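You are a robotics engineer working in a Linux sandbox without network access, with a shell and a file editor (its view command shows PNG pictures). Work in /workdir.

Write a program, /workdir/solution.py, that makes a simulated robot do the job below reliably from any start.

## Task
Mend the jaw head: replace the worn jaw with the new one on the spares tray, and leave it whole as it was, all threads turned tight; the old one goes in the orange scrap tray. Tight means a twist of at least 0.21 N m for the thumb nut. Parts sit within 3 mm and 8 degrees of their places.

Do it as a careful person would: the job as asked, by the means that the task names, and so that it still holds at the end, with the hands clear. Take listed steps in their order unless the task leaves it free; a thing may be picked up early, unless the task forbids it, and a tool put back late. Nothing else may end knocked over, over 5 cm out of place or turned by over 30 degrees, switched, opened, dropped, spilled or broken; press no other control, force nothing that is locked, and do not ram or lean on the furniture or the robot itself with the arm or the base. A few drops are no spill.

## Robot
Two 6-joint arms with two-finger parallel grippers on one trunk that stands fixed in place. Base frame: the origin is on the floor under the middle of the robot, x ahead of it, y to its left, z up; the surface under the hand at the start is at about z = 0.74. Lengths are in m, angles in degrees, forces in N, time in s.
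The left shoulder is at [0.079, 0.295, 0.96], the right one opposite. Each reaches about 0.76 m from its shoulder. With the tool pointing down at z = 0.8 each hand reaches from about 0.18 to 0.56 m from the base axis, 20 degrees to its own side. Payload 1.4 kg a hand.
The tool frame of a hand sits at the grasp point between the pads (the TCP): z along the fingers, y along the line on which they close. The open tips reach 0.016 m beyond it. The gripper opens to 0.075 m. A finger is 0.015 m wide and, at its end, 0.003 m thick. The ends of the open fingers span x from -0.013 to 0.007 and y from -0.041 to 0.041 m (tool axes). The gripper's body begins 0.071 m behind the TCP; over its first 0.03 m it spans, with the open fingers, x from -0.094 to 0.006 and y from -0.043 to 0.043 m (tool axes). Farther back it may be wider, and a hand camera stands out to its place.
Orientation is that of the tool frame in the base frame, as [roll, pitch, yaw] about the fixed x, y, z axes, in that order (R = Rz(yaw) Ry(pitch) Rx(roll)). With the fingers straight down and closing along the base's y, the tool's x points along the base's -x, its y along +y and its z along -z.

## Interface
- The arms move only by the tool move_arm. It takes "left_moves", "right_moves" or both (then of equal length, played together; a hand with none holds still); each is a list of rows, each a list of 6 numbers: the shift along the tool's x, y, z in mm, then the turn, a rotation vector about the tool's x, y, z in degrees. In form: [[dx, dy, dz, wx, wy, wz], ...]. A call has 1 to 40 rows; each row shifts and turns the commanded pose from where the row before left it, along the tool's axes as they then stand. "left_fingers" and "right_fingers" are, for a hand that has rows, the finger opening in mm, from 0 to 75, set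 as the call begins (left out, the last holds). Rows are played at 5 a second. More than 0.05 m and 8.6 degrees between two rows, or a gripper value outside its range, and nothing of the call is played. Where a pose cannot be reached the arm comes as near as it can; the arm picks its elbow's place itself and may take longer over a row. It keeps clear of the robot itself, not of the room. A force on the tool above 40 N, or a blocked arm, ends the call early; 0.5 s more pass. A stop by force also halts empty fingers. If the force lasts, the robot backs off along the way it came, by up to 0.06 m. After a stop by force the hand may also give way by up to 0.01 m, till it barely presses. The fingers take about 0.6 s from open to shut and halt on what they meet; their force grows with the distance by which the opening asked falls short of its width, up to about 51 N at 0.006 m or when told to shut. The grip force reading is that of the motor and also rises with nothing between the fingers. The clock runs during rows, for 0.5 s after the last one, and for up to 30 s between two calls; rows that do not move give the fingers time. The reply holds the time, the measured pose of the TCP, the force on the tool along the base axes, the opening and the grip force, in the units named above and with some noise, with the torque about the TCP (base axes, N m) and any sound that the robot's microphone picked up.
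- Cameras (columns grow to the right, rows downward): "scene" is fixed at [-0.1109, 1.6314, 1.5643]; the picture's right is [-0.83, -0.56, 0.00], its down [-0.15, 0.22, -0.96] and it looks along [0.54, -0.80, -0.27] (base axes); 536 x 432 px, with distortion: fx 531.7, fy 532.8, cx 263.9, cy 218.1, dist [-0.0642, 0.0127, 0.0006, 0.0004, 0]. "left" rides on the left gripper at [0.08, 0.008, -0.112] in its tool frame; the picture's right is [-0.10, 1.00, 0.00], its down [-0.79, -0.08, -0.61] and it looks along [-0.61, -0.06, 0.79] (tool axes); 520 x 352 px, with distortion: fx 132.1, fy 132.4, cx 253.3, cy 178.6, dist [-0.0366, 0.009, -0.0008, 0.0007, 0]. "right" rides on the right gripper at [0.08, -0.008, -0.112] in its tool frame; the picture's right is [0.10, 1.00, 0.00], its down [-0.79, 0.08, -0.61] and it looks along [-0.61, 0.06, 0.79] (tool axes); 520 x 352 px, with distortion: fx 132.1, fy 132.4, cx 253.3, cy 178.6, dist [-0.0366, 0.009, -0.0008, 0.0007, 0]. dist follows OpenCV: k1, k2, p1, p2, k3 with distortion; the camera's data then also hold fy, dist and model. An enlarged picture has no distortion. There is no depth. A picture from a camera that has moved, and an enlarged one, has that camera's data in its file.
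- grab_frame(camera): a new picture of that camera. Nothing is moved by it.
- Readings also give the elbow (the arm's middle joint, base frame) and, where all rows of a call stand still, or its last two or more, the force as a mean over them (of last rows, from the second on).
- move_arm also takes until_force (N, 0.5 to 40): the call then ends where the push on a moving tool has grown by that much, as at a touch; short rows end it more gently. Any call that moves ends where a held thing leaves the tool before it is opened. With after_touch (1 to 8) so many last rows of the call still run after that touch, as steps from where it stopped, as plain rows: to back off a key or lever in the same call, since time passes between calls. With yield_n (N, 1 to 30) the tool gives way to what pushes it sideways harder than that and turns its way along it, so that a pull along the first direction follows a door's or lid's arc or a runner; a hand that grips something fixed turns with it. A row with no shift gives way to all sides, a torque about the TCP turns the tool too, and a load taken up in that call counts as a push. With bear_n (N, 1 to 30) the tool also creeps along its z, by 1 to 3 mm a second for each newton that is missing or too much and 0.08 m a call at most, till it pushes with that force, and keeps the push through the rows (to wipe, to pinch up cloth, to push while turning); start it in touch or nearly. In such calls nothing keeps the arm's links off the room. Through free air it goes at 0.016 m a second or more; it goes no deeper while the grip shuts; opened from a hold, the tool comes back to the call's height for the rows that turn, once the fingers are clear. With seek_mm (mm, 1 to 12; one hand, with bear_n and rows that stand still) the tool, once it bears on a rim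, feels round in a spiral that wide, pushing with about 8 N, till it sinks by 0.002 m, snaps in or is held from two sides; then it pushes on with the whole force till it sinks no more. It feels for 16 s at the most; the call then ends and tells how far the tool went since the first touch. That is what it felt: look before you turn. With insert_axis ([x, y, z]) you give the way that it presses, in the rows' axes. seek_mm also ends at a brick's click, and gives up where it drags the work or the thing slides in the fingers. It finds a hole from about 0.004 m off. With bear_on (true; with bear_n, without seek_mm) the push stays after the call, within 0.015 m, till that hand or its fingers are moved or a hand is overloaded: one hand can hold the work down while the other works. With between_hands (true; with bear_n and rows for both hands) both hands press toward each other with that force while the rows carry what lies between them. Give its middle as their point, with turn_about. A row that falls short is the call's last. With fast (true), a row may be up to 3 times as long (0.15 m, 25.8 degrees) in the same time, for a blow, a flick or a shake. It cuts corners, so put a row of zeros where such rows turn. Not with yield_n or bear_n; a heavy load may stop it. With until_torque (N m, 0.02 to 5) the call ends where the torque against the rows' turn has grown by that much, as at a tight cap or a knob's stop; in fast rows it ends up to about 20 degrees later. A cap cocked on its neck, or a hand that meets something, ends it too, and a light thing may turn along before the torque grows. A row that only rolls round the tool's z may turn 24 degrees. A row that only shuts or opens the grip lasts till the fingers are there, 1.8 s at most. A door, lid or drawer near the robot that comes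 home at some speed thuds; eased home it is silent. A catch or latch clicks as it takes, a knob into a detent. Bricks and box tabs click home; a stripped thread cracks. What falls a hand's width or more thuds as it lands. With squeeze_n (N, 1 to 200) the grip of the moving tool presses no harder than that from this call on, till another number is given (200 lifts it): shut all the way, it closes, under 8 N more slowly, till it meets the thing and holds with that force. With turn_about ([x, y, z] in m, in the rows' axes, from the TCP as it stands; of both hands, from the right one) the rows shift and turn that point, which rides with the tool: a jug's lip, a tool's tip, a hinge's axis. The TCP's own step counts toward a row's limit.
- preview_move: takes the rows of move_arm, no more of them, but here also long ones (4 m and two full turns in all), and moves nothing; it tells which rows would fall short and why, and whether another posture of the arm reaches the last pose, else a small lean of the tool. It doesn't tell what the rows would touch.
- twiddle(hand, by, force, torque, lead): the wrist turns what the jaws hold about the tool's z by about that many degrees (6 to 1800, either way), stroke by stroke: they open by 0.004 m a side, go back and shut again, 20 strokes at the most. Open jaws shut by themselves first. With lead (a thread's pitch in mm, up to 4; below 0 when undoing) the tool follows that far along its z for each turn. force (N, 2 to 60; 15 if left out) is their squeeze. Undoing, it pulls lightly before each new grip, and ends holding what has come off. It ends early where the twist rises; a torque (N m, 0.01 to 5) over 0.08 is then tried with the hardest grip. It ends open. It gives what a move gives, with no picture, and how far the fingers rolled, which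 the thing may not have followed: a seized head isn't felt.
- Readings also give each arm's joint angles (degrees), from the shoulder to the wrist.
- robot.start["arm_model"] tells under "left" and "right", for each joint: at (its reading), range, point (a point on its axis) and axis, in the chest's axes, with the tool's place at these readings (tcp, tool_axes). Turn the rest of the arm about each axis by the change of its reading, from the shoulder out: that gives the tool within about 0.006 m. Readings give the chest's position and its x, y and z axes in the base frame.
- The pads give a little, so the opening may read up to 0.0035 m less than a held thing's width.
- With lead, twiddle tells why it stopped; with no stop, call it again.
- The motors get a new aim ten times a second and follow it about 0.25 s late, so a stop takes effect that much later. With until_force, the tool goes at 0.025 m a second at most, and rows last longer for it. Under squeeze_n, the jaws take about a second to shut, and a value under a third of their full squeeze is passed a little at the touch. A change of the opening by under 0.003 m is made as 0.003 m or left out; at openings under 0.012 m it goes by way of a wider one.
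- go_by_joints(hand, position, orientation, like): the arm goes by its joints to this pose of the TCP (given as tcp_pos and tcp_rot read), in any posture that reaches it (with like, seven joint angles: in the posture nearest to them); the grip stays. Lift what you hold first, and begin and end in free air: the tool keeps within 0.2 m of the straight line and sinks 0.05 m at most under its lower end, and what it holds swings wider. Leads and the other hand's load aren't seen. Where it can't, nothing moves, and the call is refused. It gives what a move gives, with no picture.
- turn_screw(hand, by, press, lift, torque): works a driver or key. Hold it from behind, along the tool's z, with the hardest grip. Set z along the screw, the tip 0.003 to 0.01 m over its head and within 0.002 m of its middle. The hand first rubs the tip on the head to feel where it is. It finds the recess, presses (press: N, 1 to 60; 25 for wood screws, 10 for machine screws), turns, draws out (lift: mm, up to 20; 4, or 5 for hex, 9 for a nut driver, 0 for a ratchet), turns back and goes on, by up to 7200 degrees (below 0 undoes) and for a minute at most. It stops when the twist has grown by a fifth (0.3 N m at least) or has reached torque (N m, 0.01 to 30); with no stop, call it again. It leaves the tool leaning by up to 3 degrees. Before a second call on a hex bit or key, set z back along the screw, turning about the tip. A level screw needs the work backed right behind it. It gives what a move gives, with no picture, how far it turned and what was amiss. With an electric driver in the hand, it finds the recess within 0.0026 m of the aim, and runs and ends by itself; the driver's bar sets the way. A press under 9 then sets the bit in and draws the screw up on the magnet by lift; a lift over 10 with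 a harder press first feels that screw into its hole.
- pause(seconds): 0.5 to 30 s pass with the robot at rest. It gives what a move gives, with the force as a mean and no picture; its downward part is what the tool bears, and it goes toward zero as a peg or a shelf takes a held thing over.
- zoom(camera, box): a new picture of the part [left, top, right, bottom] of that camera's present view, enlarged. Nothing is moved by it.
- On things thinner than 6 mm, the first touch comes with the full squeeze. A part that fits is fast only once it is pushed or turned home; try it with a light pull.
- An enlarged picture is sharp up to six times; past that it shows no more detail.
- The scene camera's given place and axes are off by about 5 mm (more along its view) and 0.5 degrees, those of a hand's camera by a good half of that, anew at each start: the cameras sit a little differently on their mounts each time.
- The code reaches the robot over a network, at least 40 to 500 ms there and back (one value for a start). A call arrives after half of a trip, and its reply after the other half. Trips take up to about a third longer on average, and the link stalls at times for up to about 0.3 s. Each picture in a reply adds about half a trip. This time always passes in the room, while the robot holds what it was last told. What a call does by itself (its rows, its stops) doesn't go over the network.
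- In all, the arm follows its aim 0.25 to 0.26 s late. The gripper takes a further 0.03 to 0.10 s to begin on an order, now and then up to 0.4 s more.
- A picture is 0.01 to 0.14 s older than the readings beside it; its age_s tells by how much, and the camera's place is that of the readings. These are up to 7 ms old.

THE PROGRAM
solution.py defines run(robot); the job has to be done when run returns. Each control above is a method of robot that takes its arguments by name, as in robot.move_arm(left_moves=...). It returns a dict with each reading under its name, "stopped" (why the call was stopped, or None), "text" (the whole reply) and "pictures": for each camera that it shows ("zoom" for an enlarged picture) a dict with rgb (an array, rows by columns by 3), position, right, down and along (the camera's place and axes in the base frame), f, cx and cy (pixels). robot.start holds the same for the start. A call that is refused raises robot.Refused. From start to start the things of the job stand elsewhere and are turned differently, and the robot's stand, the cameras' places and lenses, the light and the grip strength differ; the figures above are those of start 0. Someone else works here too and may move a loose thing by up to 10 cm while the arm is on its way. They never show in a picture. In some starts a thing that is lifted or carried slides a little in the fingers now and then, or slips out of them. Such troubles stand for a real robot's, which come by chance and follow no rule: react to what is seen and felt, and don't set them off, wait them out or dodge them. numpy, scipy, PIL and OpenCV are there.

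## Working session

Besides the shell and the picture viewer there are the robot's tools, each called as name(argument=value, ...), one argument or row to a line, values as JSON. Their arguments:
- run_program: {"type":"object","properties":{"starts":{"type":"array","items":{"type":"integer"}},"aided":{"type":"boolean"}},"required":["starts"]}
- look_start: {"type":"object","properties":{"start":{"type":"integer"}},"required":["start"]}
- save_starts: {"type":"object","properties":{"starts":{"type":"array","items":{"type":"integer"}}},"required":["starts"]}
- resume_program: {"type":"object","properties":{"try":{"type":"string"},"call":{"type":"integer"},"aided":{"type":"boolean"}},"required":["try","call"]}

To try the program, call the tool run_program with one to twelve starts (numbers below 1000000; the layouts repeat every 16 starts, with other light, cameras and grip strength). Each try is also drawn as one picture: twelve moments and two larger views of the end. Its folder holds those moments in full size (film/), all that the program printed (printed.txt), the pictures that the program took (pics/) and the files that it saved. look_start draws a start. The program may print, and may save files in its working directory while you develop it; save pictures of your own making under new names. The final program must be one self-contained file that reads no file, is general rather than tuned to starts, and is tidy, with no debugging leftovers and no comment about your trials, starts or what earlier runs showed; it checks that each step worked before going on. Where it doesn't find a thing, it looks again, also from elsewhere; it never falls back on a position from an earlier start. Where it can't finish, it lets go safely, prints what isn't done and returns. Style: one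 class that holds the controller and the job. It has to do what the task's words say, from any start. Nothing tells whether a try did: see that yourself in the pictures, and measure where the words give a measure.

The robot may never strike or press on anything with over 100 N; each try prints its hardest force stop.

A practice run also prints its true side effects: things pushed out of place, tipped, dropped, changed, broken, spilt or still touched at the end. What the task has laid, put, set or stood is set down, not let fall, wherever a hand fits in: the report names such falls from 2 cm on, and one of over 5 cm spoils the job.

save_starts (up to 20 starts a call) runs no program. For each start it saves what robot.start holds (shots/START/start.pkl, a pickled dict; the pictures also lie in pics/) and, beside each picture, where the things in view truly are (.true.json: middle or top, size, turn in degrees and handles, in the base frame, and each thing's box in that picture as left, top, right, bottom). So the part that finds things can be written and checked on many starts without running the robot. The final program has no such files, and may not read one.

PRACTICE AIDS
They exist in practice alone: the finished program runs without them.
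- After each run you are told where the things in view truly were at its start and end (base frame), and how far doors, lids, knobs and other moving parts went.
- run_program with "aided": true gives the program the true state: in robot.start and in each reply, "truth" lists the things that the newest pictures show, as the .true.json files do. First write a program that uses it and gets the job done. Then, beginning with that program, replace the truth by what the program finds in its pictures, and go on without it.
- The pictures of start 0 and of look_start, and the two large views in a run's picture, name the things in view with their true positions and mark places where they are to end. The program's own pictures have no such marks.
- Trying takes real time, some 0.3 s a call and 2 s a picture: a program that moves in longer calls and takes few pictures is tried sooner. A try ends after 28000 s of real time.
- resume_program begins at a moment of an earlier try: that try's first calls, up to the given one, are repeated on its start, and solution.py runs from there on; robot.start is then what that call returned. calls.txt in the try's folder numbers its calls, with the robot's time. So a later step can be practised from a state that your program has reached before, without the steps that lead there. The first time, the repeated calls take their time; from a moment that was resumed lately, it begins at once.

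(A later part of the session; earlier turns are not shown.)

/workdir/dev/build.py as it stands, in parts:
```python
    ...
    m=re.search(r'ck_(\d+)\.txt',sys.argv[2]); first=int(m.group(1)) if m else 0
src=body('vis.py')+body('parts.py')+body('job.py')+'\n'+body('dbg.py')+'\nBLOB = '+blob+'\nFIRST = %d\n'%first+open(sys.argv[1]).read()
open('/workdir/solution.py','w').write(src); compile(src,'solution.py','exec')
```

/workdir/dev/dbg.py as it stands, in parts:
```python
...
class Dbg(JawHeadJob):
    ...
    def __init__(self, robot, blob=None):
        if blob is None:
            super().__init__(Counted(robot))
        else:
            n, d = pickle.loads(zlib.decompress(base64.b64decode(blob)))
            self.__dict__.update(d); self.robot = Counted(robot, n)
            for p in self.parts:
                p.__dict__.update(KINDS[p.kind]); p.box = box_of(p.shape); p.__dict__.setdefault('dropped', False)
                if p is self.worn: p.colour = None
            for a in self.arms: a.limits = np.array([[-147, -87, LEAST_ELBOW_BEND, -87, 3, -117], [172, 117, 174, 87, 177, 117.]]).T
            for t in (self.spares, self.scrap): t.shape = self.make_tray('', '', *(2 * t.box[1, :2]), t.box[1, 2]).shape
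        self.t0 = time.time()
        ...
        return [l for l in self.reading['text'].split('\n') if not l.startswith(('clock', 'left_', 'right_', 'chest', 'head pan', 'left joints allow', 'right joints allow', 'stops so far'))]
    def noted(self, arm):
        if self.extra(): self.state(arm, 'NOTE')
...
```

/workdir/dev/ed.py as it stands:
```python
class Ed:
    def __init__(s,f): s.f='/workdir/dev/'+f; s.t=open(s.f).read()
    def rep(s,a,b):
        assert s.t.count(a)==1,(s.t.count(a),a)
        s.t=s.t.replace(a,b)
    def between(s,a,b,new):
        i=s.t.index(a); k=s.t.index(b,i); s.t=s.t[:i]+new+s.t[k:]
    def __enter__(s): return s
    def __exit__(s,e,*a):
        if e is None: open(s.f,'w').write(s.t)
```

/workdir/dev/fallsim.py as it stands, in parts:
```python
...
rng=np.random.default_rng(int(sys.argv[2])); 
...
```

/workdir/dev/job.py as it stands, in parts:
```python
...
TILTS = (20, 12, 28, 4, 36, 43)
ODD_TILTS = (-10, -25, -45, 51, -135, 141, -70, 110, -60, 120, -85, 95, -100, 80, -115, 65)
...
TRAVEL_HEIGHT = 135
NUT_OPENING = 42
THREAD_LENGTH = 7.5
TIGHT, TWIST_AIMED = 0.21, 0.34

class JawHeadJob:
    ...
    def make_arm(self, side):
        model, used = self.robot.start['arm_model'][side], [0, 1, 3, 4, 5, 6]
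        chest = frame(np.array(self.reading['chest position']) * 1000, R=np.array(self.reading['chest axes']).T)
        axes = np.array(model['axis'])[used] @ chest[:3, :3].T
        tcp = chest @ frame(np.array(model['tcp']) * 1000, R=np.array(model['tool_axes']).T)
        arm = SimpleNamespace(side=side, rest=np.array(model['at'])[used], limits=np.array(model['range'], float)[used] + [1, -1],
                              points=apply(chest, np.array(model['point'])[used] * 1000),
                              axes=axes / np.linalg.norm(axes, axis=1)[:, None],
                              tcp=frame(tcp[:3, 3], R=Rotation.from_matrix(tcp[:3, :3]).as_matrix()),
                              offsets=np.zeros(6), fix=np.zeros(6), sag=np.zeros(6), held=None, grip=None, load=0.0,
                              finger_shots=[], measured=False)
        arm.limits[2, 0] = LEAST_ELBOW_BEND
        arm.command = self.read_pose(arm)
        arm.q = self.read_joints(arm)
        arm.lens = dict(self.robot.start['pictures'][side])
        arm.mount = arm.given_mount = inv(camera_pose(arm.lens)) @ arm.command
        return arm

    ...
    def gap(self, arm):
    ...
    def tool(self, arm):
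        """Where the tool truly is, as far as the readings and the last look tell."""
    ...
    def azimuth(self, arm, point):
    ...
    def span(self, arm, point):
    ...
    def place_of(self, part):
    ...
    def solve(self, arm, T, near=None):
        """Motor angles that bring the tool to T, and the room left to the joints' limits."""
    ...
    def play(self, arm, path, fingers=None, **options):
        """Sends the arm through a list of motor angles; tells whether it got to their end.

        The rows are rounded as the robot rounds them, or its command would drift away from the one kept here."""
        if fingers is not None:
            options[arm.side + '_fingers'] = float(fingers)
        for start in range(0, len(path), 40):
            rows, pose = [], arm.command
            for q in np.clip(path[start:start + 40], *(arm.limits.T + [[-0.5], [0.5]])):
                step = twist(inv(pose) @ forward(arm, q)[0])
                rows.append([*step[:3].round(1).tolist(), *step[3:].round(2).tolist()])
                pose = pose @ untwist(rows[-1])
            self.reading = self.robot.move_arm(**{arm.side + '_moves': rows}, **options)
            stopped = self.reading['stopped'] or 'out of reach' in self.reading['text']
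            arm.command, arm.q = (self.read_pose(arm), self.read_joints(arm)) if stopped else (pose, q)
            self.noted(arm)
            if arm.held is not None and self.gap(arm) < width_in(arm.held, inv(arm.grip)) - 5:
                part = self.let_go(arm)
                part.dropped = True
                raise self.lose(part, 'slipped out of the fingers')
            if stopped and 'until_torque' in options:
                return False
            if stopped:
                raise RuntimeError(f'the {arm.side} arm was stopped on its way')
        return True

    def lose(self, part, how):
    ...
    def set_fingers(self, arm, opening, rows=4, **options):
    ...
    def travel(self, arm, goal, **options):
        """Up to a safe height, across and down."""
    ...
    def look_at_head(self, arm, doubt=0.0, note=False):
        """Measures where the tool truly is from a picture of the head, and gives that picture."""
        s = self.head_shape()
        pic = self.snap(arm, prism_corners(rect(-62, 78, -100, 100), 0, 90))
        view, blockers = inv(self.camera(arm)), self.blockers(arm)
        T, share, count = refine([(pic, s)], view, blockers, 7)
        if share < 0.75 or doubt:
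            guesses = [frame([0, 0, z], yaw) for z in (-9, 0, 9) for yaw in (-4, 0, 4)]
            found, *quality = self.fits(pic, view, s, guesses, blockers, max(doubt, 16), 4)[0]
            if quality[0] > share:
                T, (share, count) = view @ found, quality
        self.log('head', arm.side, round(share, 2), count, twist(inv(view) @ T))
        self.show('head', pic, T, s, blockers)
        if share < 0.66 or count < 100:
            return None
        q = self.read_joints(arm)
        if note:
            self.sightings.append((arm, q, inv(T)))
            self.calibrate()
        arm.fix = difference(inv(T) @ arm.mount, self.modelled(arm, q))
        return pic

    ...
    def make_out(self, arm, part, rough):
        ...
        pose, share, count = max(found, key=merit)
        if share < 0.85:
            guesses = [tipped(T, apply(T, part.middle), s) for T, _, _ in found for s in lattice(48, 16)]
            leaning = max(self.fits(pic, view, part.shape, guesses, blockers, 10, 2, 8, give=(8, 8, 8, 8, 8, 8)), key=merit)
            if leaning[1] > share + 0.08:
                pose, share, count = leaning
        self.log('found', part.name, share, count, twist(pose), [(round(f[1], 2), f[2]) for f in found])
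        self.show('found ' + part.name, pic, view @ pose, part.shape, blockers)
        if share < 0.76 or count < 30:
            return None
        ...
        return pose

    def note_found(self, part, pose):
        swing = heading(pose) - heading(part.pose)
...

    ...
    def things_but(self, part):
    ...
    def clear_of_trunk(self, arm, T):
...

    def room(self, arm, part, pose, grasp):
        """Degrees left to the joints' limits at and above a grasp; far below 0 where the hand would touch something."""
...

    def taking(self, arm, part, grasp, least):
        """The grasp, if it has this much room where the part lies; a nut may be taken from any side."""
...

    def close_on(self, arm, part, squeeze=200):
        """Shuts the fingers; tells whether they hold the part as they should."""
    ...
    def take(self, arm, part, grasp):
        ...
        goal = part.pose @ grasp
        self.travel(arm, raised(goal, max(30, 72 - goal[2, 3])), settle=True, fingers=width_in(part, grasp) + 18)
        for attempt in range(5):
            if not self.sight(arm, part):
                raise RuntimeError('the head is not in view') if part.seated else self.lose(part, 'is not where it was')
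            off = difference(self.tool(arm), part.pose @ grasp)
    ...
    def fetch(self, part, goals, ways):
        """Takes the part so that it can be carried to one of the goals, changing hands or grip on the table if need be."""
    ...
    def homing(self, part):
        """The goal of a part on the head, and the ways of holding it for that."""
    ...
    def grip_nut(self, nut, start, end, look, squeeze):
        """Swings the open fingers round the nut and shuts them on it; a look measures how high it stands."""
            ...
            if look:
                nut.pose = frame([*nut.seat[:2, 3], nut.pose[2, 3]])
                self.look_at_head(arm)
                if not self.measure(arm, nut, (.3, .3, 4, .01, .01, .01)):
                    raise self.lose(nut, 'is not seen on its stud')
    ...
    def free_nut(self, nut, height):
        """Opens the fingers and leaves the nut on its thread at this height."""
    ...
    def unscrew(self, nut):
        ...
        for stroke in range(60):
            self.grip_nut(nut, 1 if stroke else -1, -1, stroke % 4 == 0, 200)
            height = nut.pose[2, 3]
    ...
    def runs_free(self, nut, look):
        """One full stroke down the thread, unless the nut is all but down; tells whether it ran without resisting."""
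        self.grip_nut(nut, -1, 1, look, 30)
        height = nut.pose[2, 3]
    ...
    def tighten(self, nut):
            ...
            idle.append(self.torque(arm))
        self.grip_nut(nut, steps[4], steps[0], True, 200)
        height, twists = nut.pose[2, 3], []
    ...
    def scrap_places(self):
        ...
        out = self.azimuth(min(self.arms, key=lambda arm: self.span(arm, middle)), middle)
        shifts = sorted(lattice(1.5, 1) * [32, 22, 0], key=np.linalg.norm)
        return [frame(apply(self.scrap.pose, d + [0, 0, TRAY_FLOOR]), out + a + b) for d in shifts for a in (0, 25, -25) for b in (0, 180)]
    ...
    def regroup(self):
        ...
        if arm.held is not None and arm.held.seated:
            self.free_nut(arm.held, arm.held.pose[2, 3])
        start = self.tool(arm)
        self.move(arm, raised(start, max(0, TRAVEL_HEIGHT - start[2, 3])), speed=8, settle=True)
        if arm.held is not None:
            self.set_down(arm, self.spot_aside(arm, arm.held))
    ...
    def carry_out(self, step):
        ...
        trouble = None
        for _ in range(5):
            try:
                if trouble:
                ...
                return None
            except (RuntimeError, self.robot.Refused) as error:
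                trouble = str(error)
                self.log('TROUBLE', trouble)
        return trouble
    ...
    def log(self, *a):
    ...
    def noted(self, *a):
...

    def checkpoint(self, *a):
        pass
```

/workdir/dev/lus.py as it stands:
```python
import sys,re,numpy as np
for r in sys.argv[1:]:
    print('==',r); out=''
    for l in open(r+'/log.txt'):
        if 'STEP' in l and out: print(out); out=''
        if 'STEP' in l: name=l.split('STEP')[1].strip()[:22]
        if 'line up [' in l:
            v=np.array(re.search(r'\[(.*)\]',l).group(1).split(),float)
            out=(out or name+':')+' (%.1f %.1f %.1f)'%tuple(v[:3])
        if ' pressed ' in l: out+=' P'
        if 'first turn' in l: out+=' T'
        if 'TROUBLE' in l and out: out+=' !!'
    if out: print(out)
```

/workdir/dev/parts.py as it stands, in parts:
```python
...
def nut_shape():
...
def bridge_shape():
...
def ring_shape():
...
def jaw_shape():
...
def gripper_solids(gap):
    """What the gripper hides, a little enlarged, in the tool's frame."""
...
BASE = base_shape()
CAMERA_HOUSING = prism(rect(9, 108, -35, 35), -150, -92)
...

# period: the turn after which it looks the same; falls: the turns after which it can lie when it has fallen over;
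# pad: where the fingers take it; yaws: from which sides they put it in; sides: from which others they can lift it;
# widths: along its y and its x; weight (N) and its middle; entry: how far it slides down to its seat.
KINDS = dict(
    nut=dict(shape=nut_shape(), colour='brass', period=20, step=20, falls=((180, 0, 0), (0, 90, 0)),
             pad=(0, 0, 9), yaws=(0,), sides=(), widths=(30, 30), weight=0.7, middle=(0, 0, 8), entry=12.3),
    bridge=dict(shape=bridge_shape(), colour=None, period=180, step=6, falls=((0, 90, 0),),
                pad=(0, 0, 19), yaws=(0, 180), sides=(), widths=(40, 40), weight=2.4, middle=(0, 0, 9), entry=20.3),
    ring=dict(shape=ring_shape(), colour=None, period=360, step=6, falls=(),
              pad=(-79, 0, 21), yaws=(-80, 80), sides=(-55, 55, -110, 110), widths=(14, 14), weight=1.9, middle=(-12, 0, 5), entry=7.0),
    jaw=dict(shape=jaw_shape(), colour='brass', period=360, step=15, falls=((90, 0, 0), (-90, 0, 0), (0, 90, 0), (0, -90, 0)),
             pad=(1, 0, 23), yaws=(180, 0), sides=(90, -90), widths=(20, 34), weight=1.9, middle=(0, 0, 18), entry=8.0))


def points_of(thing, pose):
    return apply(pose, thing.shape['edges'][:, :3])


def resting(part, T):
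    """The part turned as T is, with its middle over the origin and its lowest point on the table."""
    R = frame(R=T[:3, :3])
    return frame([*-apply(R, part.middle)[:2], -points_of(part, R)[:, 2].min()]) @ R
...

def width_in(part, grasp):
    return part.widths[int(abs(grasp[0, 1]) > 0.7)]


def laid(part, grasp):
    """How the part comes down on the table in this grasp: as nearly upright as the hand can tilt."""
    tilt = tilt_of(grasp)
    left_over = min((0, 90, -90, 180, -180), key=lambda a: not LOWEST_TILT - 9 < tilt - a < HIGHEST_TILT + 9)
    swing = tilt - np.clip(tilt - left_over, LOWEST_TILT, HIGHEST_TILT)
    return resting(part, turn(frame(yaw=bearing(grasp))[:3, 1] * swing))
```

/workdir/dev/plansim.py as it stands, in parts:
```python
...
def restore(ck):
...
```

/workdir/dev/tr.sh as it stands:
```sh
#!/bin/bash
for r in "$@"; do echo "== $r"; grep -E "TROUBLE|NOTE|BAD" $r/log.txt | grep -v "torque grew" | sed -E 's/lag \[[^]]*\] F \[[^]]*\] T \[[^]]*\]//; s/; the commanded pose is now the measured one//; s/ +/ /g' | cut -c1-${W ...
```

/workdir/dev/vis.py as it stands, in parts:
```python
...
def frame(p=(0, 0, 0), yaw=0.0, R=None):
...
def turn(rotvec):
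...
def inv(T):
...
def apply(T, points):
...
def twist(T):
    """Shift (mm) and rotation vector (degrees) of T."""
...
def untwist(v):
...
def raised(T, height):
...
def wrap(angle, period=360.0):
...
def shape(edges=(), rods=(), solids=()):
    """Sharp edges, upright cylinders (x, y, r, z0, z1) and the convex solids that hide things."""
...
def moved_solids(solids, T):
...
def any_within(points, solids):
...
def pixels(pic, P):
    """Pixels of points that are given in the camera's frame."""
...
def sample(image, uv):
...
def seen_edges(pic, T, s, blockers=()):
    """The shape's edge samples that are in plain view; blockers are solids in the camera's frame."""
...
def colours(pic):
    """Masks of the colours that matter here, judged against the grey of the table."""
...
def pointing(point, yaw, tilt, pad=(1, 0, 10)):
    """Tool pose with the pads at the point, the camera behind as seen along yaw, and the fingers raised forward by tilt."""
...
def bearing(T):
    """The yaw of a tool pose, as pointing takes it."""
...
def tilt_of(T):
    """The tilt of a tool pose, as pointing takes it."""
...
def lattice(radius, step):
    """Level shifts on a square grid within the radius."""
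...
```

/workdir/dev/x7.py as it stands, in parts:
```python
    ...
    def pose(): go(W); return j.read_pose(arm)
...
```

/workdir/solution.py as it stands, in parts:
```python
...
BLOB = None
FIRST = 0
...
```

View /tmp/s.png

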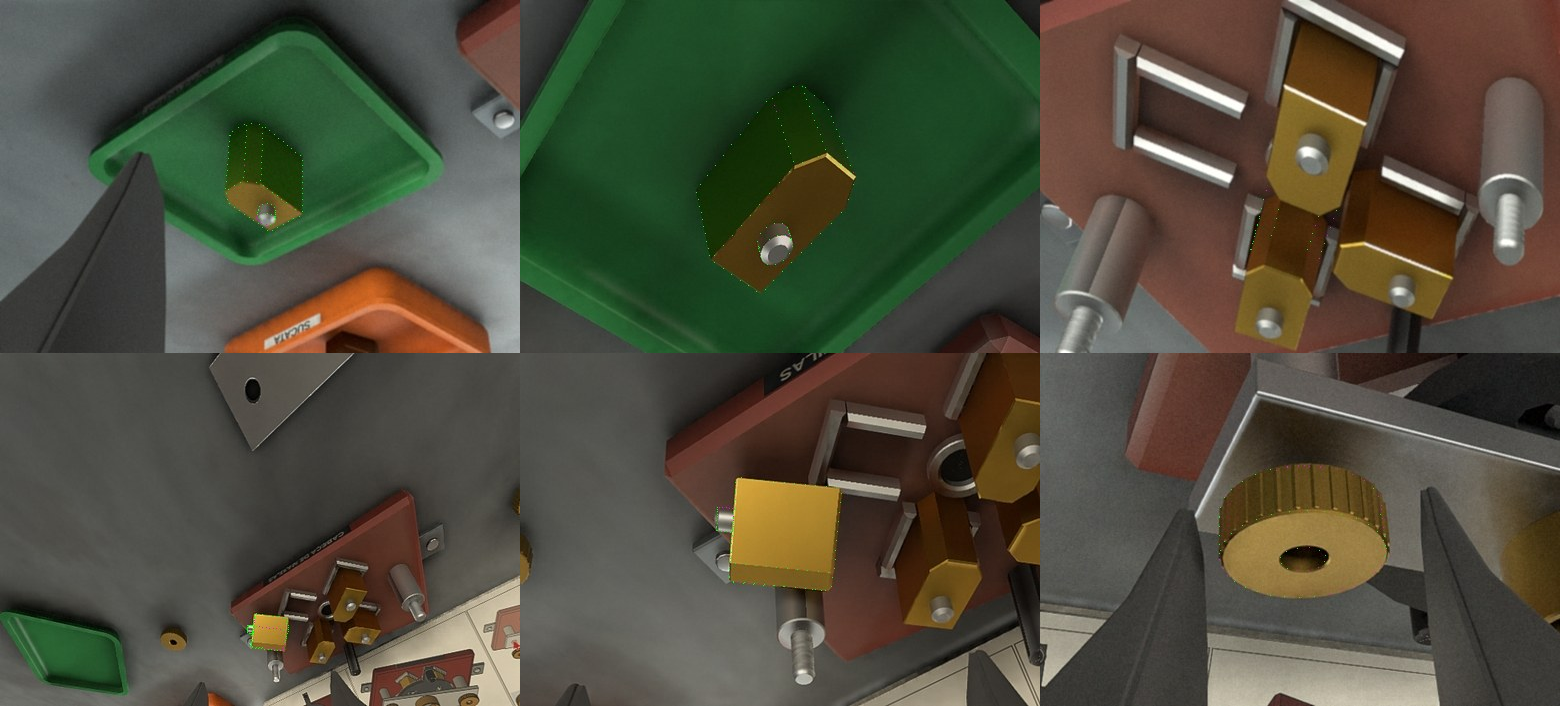

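```bash
cd /workdir && python3 - <<'E'
import sys; sys.path.insert(0,'dev')
from ed import Ed
with Ed('parts.py') as e:
    e.between("# period: the turn","def points_of",'''# period: the turn after which it looks the same; falls: the turns after which it can lie when it has fallen over;
# pad: where the fingers take it; yaws: from which sides they put it in; holds: other grips (pad, roll, yaws) that lift it;
# widths: along its axes; weight (N) and its middle; entry: how far it slides down to its seat.
KINDS = dict(
    nut=dict(shape=nut_shape(), colour='brass', period=20, step=20, falls=((180, 0, 0), (0, 90, 0)),
             pad=(0, 0, 9), yaws=(0,), holds=(),
             widths=(30, 30, 14), weight=0.7, middle=(0, 0, 8), entry=12.3),
    bridge=dict(shape=bridge_shape(), colour=None, period=180, step=6, falls=((0, 90, 0),),
                pad=(0, 0, 19), yaws=(0, 180), holds=(((0, 0, 21), 0, (30, -30, 150, -150, 60, -60, 120, -120)),),
                widths=(40, 40, 30), weight=2.4, middle=(0, 0, 9), entry=20.3),
    ring=dict(shape=ring_shape(), colour=None, period=360, step=6, falls=(),
              pad=(-79, 0, 21), yaws=(-80, 80), holds=(((-79, 0, 21), 0, (-55, 55, -110, 110, -25, 25, -145, 145, 0, 180)),),
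              widths=(14, 14, 32), weight=1.9, middle=(-12, 0, 5), entry=7.0),
    jaw=dict(shape=jaw_shape(), colour='brass', period=360, step=15, falls=((90, 0, 0), (-90, 0, 0), (0, 90, 0), (0, -90, 0)),
             pad=(1, 0, 23), yaws=(180, 0),
             holds=(((1, 0, 23), 0, (90, -90)), ((1, 0, 9), 0, (0, 180, 90, -90)), ((1, 0, 31), 0, (0, 180, 90, -90)),
                    ((-8, 0, 18), 0, (0, 180)), ((12, 0, 18), 0, (0, 180)), ((4, 0, 21.5), 90, (0, 180))),
             widths=(34, 20, 43), weight=1.9, middle=(0, 0, 18), entry=8.0))


''')
    e.between("def width_in(","    left_over =",'''def width_in(part, grasp):
    return part.widths[np.abs(grasp[:3, 1]).argmax()]


def laid(part, grasp):
    """How the part comes down on the table in this grasp: as nearly upright as the hand can tilt."""
    roll = turn([-90 * (abs(grasp[2, 1]) > 0.7), 0, 0])
    tilt = tilt_of(roll @ grasp)
''')
    e.rep("    return resting(part, turn(frame(yaw=bearing(grasp))[:3, 1] * swing))","    return resting(part, turn(frame(yaw=bearing(roll @ grasp))[:3, 1] * swing) @ roll)")
with Ed('job.py') as e:
    e.rep("held=None, grip=None, load=0.0,","shut=False, held=None, grip=None, load=0.0,")
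    e.rep("            options[arm.side + '_fingers'] = float(fingers)\n","            options[arm.side + '_fingers'], arm.shut = float(fingers), fingers == 0\n")
    e.between("        if share < 0.76 or count < 30:","    def note_found(",'''        return pose if share > 0.76 and self.is_plausible(part, pose, pic, view, blockers, share) else None

    def is_plausible(self, part, pose, pic, view, blockers, share):
        """Whether a fitted pose is mostly in view, takes up nothing else's room and shows the part's colour."""
        seen = seen_edges(pic, view @ pose, part.shape, blockers)[:, :3]
        core = apply(view @ pose, 0.5 * seen + 0.5 * np.array(part.middle))
        others = [s for p in self.parts if p is not part and p.kind == part.kind and not p.lost
                  for s in moved_solids(p.shape['solids'], view @ self.place_of(p))]
        if len(seen) < max(40, 0.55 * len(seen_edges(pic, view @ pose, part.shape))) or any_within(core, others):
            return False
        if part.colour is None or share > 0.88:
            return True
        inner = pixels(pic, apply(view @ pose, 0.8 * seen + 0.2 * np.array(part.middle)))
        return sample(colours(pic)[part.colour].astype(np.float32), inner[None]).mean() > 0.2

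''')
    e.rep("            return None\n        if part.colour:","XXX") if False else None
    e.between("    def room(self, arm, part, pose, grasp):","    def taking(",'''    def play_for_fingers(self, part, pose, grasp):
        """How much wider than the part the fingers can open round it without the hand touching anything; 0 if it always would."""
        points = np.vstack([BASE['edges'][:, :3]] + [points_of(t, t.pose) for t in self.things_but(part)])
        points = np.vstack([apply(inv(raised(pose @ grasp, z)), points) for z in (0, 15, 30, 50)])
        points = points[(np.abs(points[:, :2]).max(1) < 110) & (points[:, 2] < 18)]
        return next((play for play in (18, 13, 8) if not any_within(points, gripper_solids(width_in(part, grasp) + play) + [CAMERA_HOUSING])), 0)

    def room(self, arm, part, pose, grasp):
        """Degrees left to the joints' limits at and above a grasp; less in a tight place, and below 0 where the hand does not fit."""
        T = pose @ grasp
        roll = wrap(bearing(T) - self.azimuth(arm, T[:3, 3]))
        if T[2, 2] > -0.64 or abs(T[2, 1]) > 0.6 or abs(roll) > 125 or self.span(arm, T[:3, 3]) > 680:
            return -90.0
        if (T @ inv(arm.mount))[2, 3] < 28 or apply(T, [-94, 0, -71])[2] < 8 or not self.clear_of_trunk(arm, T):
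            return -90.0
        room = {18: 90, 13: 10, 8: 5, 0: -90}[self.play_for_fingers(part, pose, grasp)]
        for z in (-5, max(40, TRAVEL_HEIGHT - 25 - T[2, 3])):
            room = room if room < 0 else min(room, self.solve(arm, raised(T, z))[1])
        return room

    def ways(self, part, arms, odd=False):
        """The ways (arm, the tool's pose in the part's frame) of holding the part, the handiest first.

        The odd ones serve for a part that has fallen over or lies in a tight place."""
        up = part.pose[2, :3] if odd else np.zeros(3)
        floor = (part.shape['edges'][:, :3] @ up).min()
        return [(arm, frame(pad + up * max(0, 10 + floor - pad @ up)) @ turn([roll, 0, 0]) @ pointing([0, 0, 0], yaw, tilt))
                for pad, roll, yaws in ((part.pad, 0, part.yaws), *part.holds * odd)
                for tilt in TILTS + ODD_TILTS * odd for yaw in yaws for arm in arms]

''')
    e.rep("def close_on(self, arm, part, squeeze=200):","def close_on(self, arm, part, squeeze=HARD_GRIP):")
    e.rep("NUT_OPENING = 42\n","NUT_OPENING = 42\nHARD_GRIP, LIGHT_GRIP = 100, 30\n")
    e.rep("-1, stroke % 4 == 0, 200)","-1, stroke % 4 == 0, HARD_GRIP)")
    e.rep("self.grip_nut(nut, -1, 1, look, 30)","self.grip_nut(nut, -1, 1, look, LIGHT_GRIP)")
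    e.rep("steps[0], True, 200)","steps[0], True, HARD_GRIP)")
    e.rep("        self.travel(arm, raised(goal, max(30, 72 - goal[2, 3])), settle=True, fingers=width_in(part, grasp) + 18)\n",
          "        opening = width_in(part, grasp) + max(8, self.play_for_fingers(part, part.pose, grasp))\n        self.travel(arm, raised(goal, max(30, 72 - goal[2, 3])), settle=True, fingers=opening)\n")
    e.rep("                raise RuntimeError('the head is not in view') if part.seated else self.lose(part, 'is not where it was')","                raise self.lose(part, 'is not where it was')")
    e.rep("                nut.pose = frame([*nut.seat[:2, 3], nut.pose[2, 3]])\n","                nut.pose = frame([*nut.seat[:2, 3], nut.pose[2, 3]], bearing(self.tool(arm)))\n")
    e.rep("(.3, .3, 4, .01, .01, .01)","(.3, 1.5, 4, .01, .01, .01)")
    e.rep("            self.free_nut(arm.held, arm.held.pose[2, 3])\n","            self.free_nut(arm.held, arm.held.pose[2, 3])\n        if arm.held is None and arm.shut:\n            self.set_fingers(arm, min(75, self.gap(arm) + 14))\n")
    e.rep("        for _ in range(5):\n            try:","        for _ in range(8):\n            try:")
with Ed('dbg.py') as e:
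    e.rep("            for a in self.arms: a.limits =","            for a in self.arms: a.__dict__.setdefault('shut', False); a.limits =")
E
cat > /tmp/t.py <<'E'
import sys; sys.path.insert(0,'/workdir/dev')
from plansim import *
j=restore('runs/018_start1/ck_8.txt'); part=j.new; part.pose=untwist([-11.25,-46.49,42.89,86.67,93.34,-120.04]); print(part.pose)
print(fetch(j,part,*j.homing(part)))
E
python3 /tmp/t.py; python3 dev/plansim.py runs/018_start{3,4,14}/ck_2.txt | grep -E "==|FAIL|jaw" | cut -c1-150
```

```text
[[ -0.51   0.59  -0.63 -11.25]
 [  0.47  -0.43  -0.77 -46.49]
 [ -0.72  -0.69  -0.06  42.89]
 [  0.     0.     0.     1.  ]]
  new jaw left yaw 117 tilt 90 world 37 to [-193.  -54.   84.] lean 90 base [333.  82.] False room 68 t 0.8
  new jaw left yaw 90 tilt 51 world -39 to [-211.  -58. -150.] lean 6 base [315.  77.] False room 23 t 0.3
  new jaw left yaw 180 tilt 20 world 20 to [ -21.  -21. -135.] lean 0 base [503. 120.] True room 44 t 0.0
2
== runs/018_start3/ck_2.txt
  jaw 3 right yaw 180 tilt 20 world 20 to [ 119. -303. -166.] lean 0 base [ 401. -505.] True room 51 t 0.0
  new jaw right yaw 0 tilt -10 world -10 to [-255.  -60.  -10.] lean 0 base [307. -69.] False room 33 t 0.3
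  new jaw right yaw 180 tilt 20 world 20 to [ -21.  -21. -135.] lean 0 base [ 501. -206.] True room 35 t 0.0
  jaw 3 right yaw 180 tilt 20 world 20 to [ 119. -303. -166.] lean 0 base [ 401. -505.] True room 58 t 0.0
== runs/018_start4/ck_2.txt
  jaw 3 left yaw 180 tilt 20 world 20 to [-210. -225. -150.] lean 0 base [312.   6.] False room 39 t 1.7
  new jaw right yaw 0 tilt 20 world 20 to [-240. -300.   90.] lean 0 base [282. -69.] False room 38 t 0.3
  new jaw left yaw 180 tilt 20 world 20 to [ -21.  -21. -135.] lean 0 base [501. 210.] True room 50 t 0.0
  jaw 3 right yaw 180 tilt 28 world 28 to [  91. -335. -158.] lean 0 base [ 613. -105.] True room 53 t 0.6
== runs/018_start14/ck_2.txt
  jaw 3 right yaw 180 tilt 36 world 36 to [ 117. -306. -168.] lean 0 base [ 648. -181.] True room 30 t 0.5
  new jaw left yaw 0 tilt -25 world 36 to [-165.   30.   60.] lean 0 base [369. 157.] False room 54 t 0.2
  new jaw left yaw 180 tilt 20 world 20 to [ -21.  -21. -135.] lean 0 base [512. 105.] True room 18 t 0.0
  jaw 3 right yaw 180 tilt 36 world 36 to [ 117. -306. -168.] lean 0 base [ 648. -181.] True room 34 t 0.5
```

```bash
cd /workdir && python3 - <<'E'
import sys; sys.path.insert(0,'dev')
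from ed import Ed
with Ed('job.py') as e:
    e.rep("sorted(lattice(1.5, 1) * [32, 22, 0], key=np.linalg.norm)","sorted(lattice(1, 1) * [28, 18, 0], key=np.linalg.norm)")
    e.rep("            except (RuntimeError, self.robot.Refused) as error:\n                trouble = str(error)\n","            except Exception as error:\n                trouble = str(error) or repr(error)\n                self.traced(error)\n")
    e.rep("    def checkpoint(self, *a):","    def traced(self, *a):\n        pass\n\n    def checkpoint(self, *a):")
with Ed('dbg.py') as e:
    e.rep("    def noted(self, arm):","    def traced(self, error):\n        if not isinstance(error, RuntimeError): self.log('TROUBLE crash', traceback.format_exc()[-700:])\n    def noted(self, arm):")
open('dev/clumsy.py','w').write('''
class Clumsy(Dbg):
    """practice only: lets go of carried parts at random moments to test the recovery"""
    due = None; rate = 0.45
    def play(self, arm, path, fingers=None, **o):
        if not hasattr(self, 'rng'): self.rng = np.random.default_rng(int(self.robot.start['pictures']['left']['rgb'].sum()) + SEED)
        if arm.held is None or not arm.load or arm.held.seated:
            if arm.held is None: self.due = None
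        elif fingers is None:
            if self.due is None: self.due = self.rng.integers(3, 130) if self.rng.random() < self.rate else 10 ** 9
            if self.due < len(path):
                k, self.due = self.due, None
                if k: super().play(arm, path[:k], **o)
                part = arm.held; self.log('INJECT', part.name, twist(self.place_of(part)))
                arm.held = None; super().play(arm, [arm.q] * 2, min(75, self.gap(arm) + 12)); super().play(arm, [arm.q] * 3); arm.held = part
                super().play(arm, [arm.q] * 3, 0); self.log('INJECT not noticed', self.gap(arm)); path = path[k:]
            else: self.due -= len(path)
        return super().play(arm, path, fingers, **o)
SEED = 1
@guarded
def run(robot):
    Clumsy(robot, BLOB).run(FIRST)
''')
E
python3 dev/plansim.py runs/018_start{4,11}/ck_2.txt | grep -E "==|FAIL|jaw 3" | cut -c1-150; (timeout 400 python3 dev/fallsim.py runs/018_start1/ck_2.txt 5 16 > /tmp/f1.txt 2>&1 &
timeout 400 python3 dev/fallsim.py runs/018_start3/ck_2.txt 6 16 > /tmp/f2.txt 2>&1; wait); sleep 8; cat /tmp/f1.txt /tmp/f2.txt | grep -c relays; grep -h -E "FAIL|Error" /tmp/f1.txt /tmp/f2.txt; python3 dev/build.py dev/clumsy.py
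```

```text
== runs/018_start4/ck_2.txt
  jaw 3 left yaw 180 tilt 20 world 20 to [-210. -225. -140.] lean 0 base [312.   6.] False room 39 t 1.4
  jaw 3 right yaw 180 tilt 36 world 36 to [ 111. -302. -158.] lean 0 base [633. -72.] True room 43 t 0.7
== runs/018_start11/ck_2.txt
  jaw 3 right yaw 180 tilt 36 world 36 to [ 117. -302. -163.] lean 0 base [ 634. -145.] True room 12 t 0.3
  jaw 3 right yaw 180 tilt 36 world 36 to [ 117. -302. -163.] lean 0 base [ 634. -145.] True room 37 t 0.3
32
jaw 1 [-87. 245.] base [641.  29.] relays FAIL there is no way to carry the new jaw lean 90 at [-105.  242.] t 1.2
jaw 4 [ -4. 246.] base [701. -28.] relays FAIL there is no way to carry the new jaw lean 90 at [  6. 261.] t 0.5
jaw 4 [ 31. 139.] base [ 650. -129.] relays FAIL there is no way to carry the new jaw lean 90 at [ 13. 135.] t 0.8
jaw 4 [-10. 170.] base [643. -78.] relays FAIL there is no way to carry the new jaw lean 90 at [  8. 170.] t 1.3
```

```bash
cd /workdir && ls dev runs | head -150 && wc -l dev/*.py solution.py
```

```text
dev:
ba.py
base.py
bias.py
build.py
clumsy.py
dbg.py
dig.sh
ed.py
fallsim.py
fing.py
fit_fingers.py
fit_open.py
fit_open2.py
full.py
geo.py
job.py
job_013.py
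job_018.py
job_old.py
kin.py
lus.py
parts.py
parts_013.py
plansim.py
seg.sh
settle_stats.py
sheet.py
tools.py
tr.sh
vis.py
vis_013.py
x1.py
x2.py
x3.py
x4.py
x5.py
x6.py
x7.py
x8.py

runs:
002_start1
003_start8
004_start8
005_start0
005_start1
005_start14
005_start3
005_start4
005_start6
006_start0
006_start4
006_start6
007_start8
008_start8
009_start8
010_start8
011_start8
012_start1
012_start14
012_start3
012_start4
013_start0
013_start1
013_start3
013_start4
014_start0
014_start1
014_start2
014_start4
014_start5
014_start7
015_start1
015_start7
016_start1
017_start1
017_start6
018_start1
018_start10
018_start11
018_start12
018_start13
018_start14
018_start15
018_start3
018_start4
018_start6
018_start8
018_start9
    40 dev/ba.py
    58 dev/base.py
    24 dev/bias.py
     8 dev/build.py
    22 dev/clumsy.py
    67 dev/dbg.py
    10 dev/ed.py
    16 dev/fallsim.py
    12 dev/fing.py
    31 dev/fit_fingers.py
    36 dev/fit_open.py
    34 dev/fit_open2.py
     3 dev/full.py
    33 dev/geo.py
  1111 dev/job.py
   947 dev/job_013.py
  1090 dev/job_018.py
   473 dev/job_old.py
    27 dev/kin.py
    13 dev/lus.py
   133 dev/parts.py
    89 dev/parts_013.py
    45 dev/plansim.py
     6 dev/settle_stats.py
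    11 dev/sheet.py
    27 dev/tools.py
   383 dev/vis.py
   357 dev/vis_013.py
    27 dev/x1.py
    23 dev/x2.py
    18 dev/x3.py
    36 dev/x4.py
    17 dev/x5.py
    16 dev/x6.py
    15 dev/x7.py
    11 dev/x8.py
  1718 solution.py
  6987 total
```

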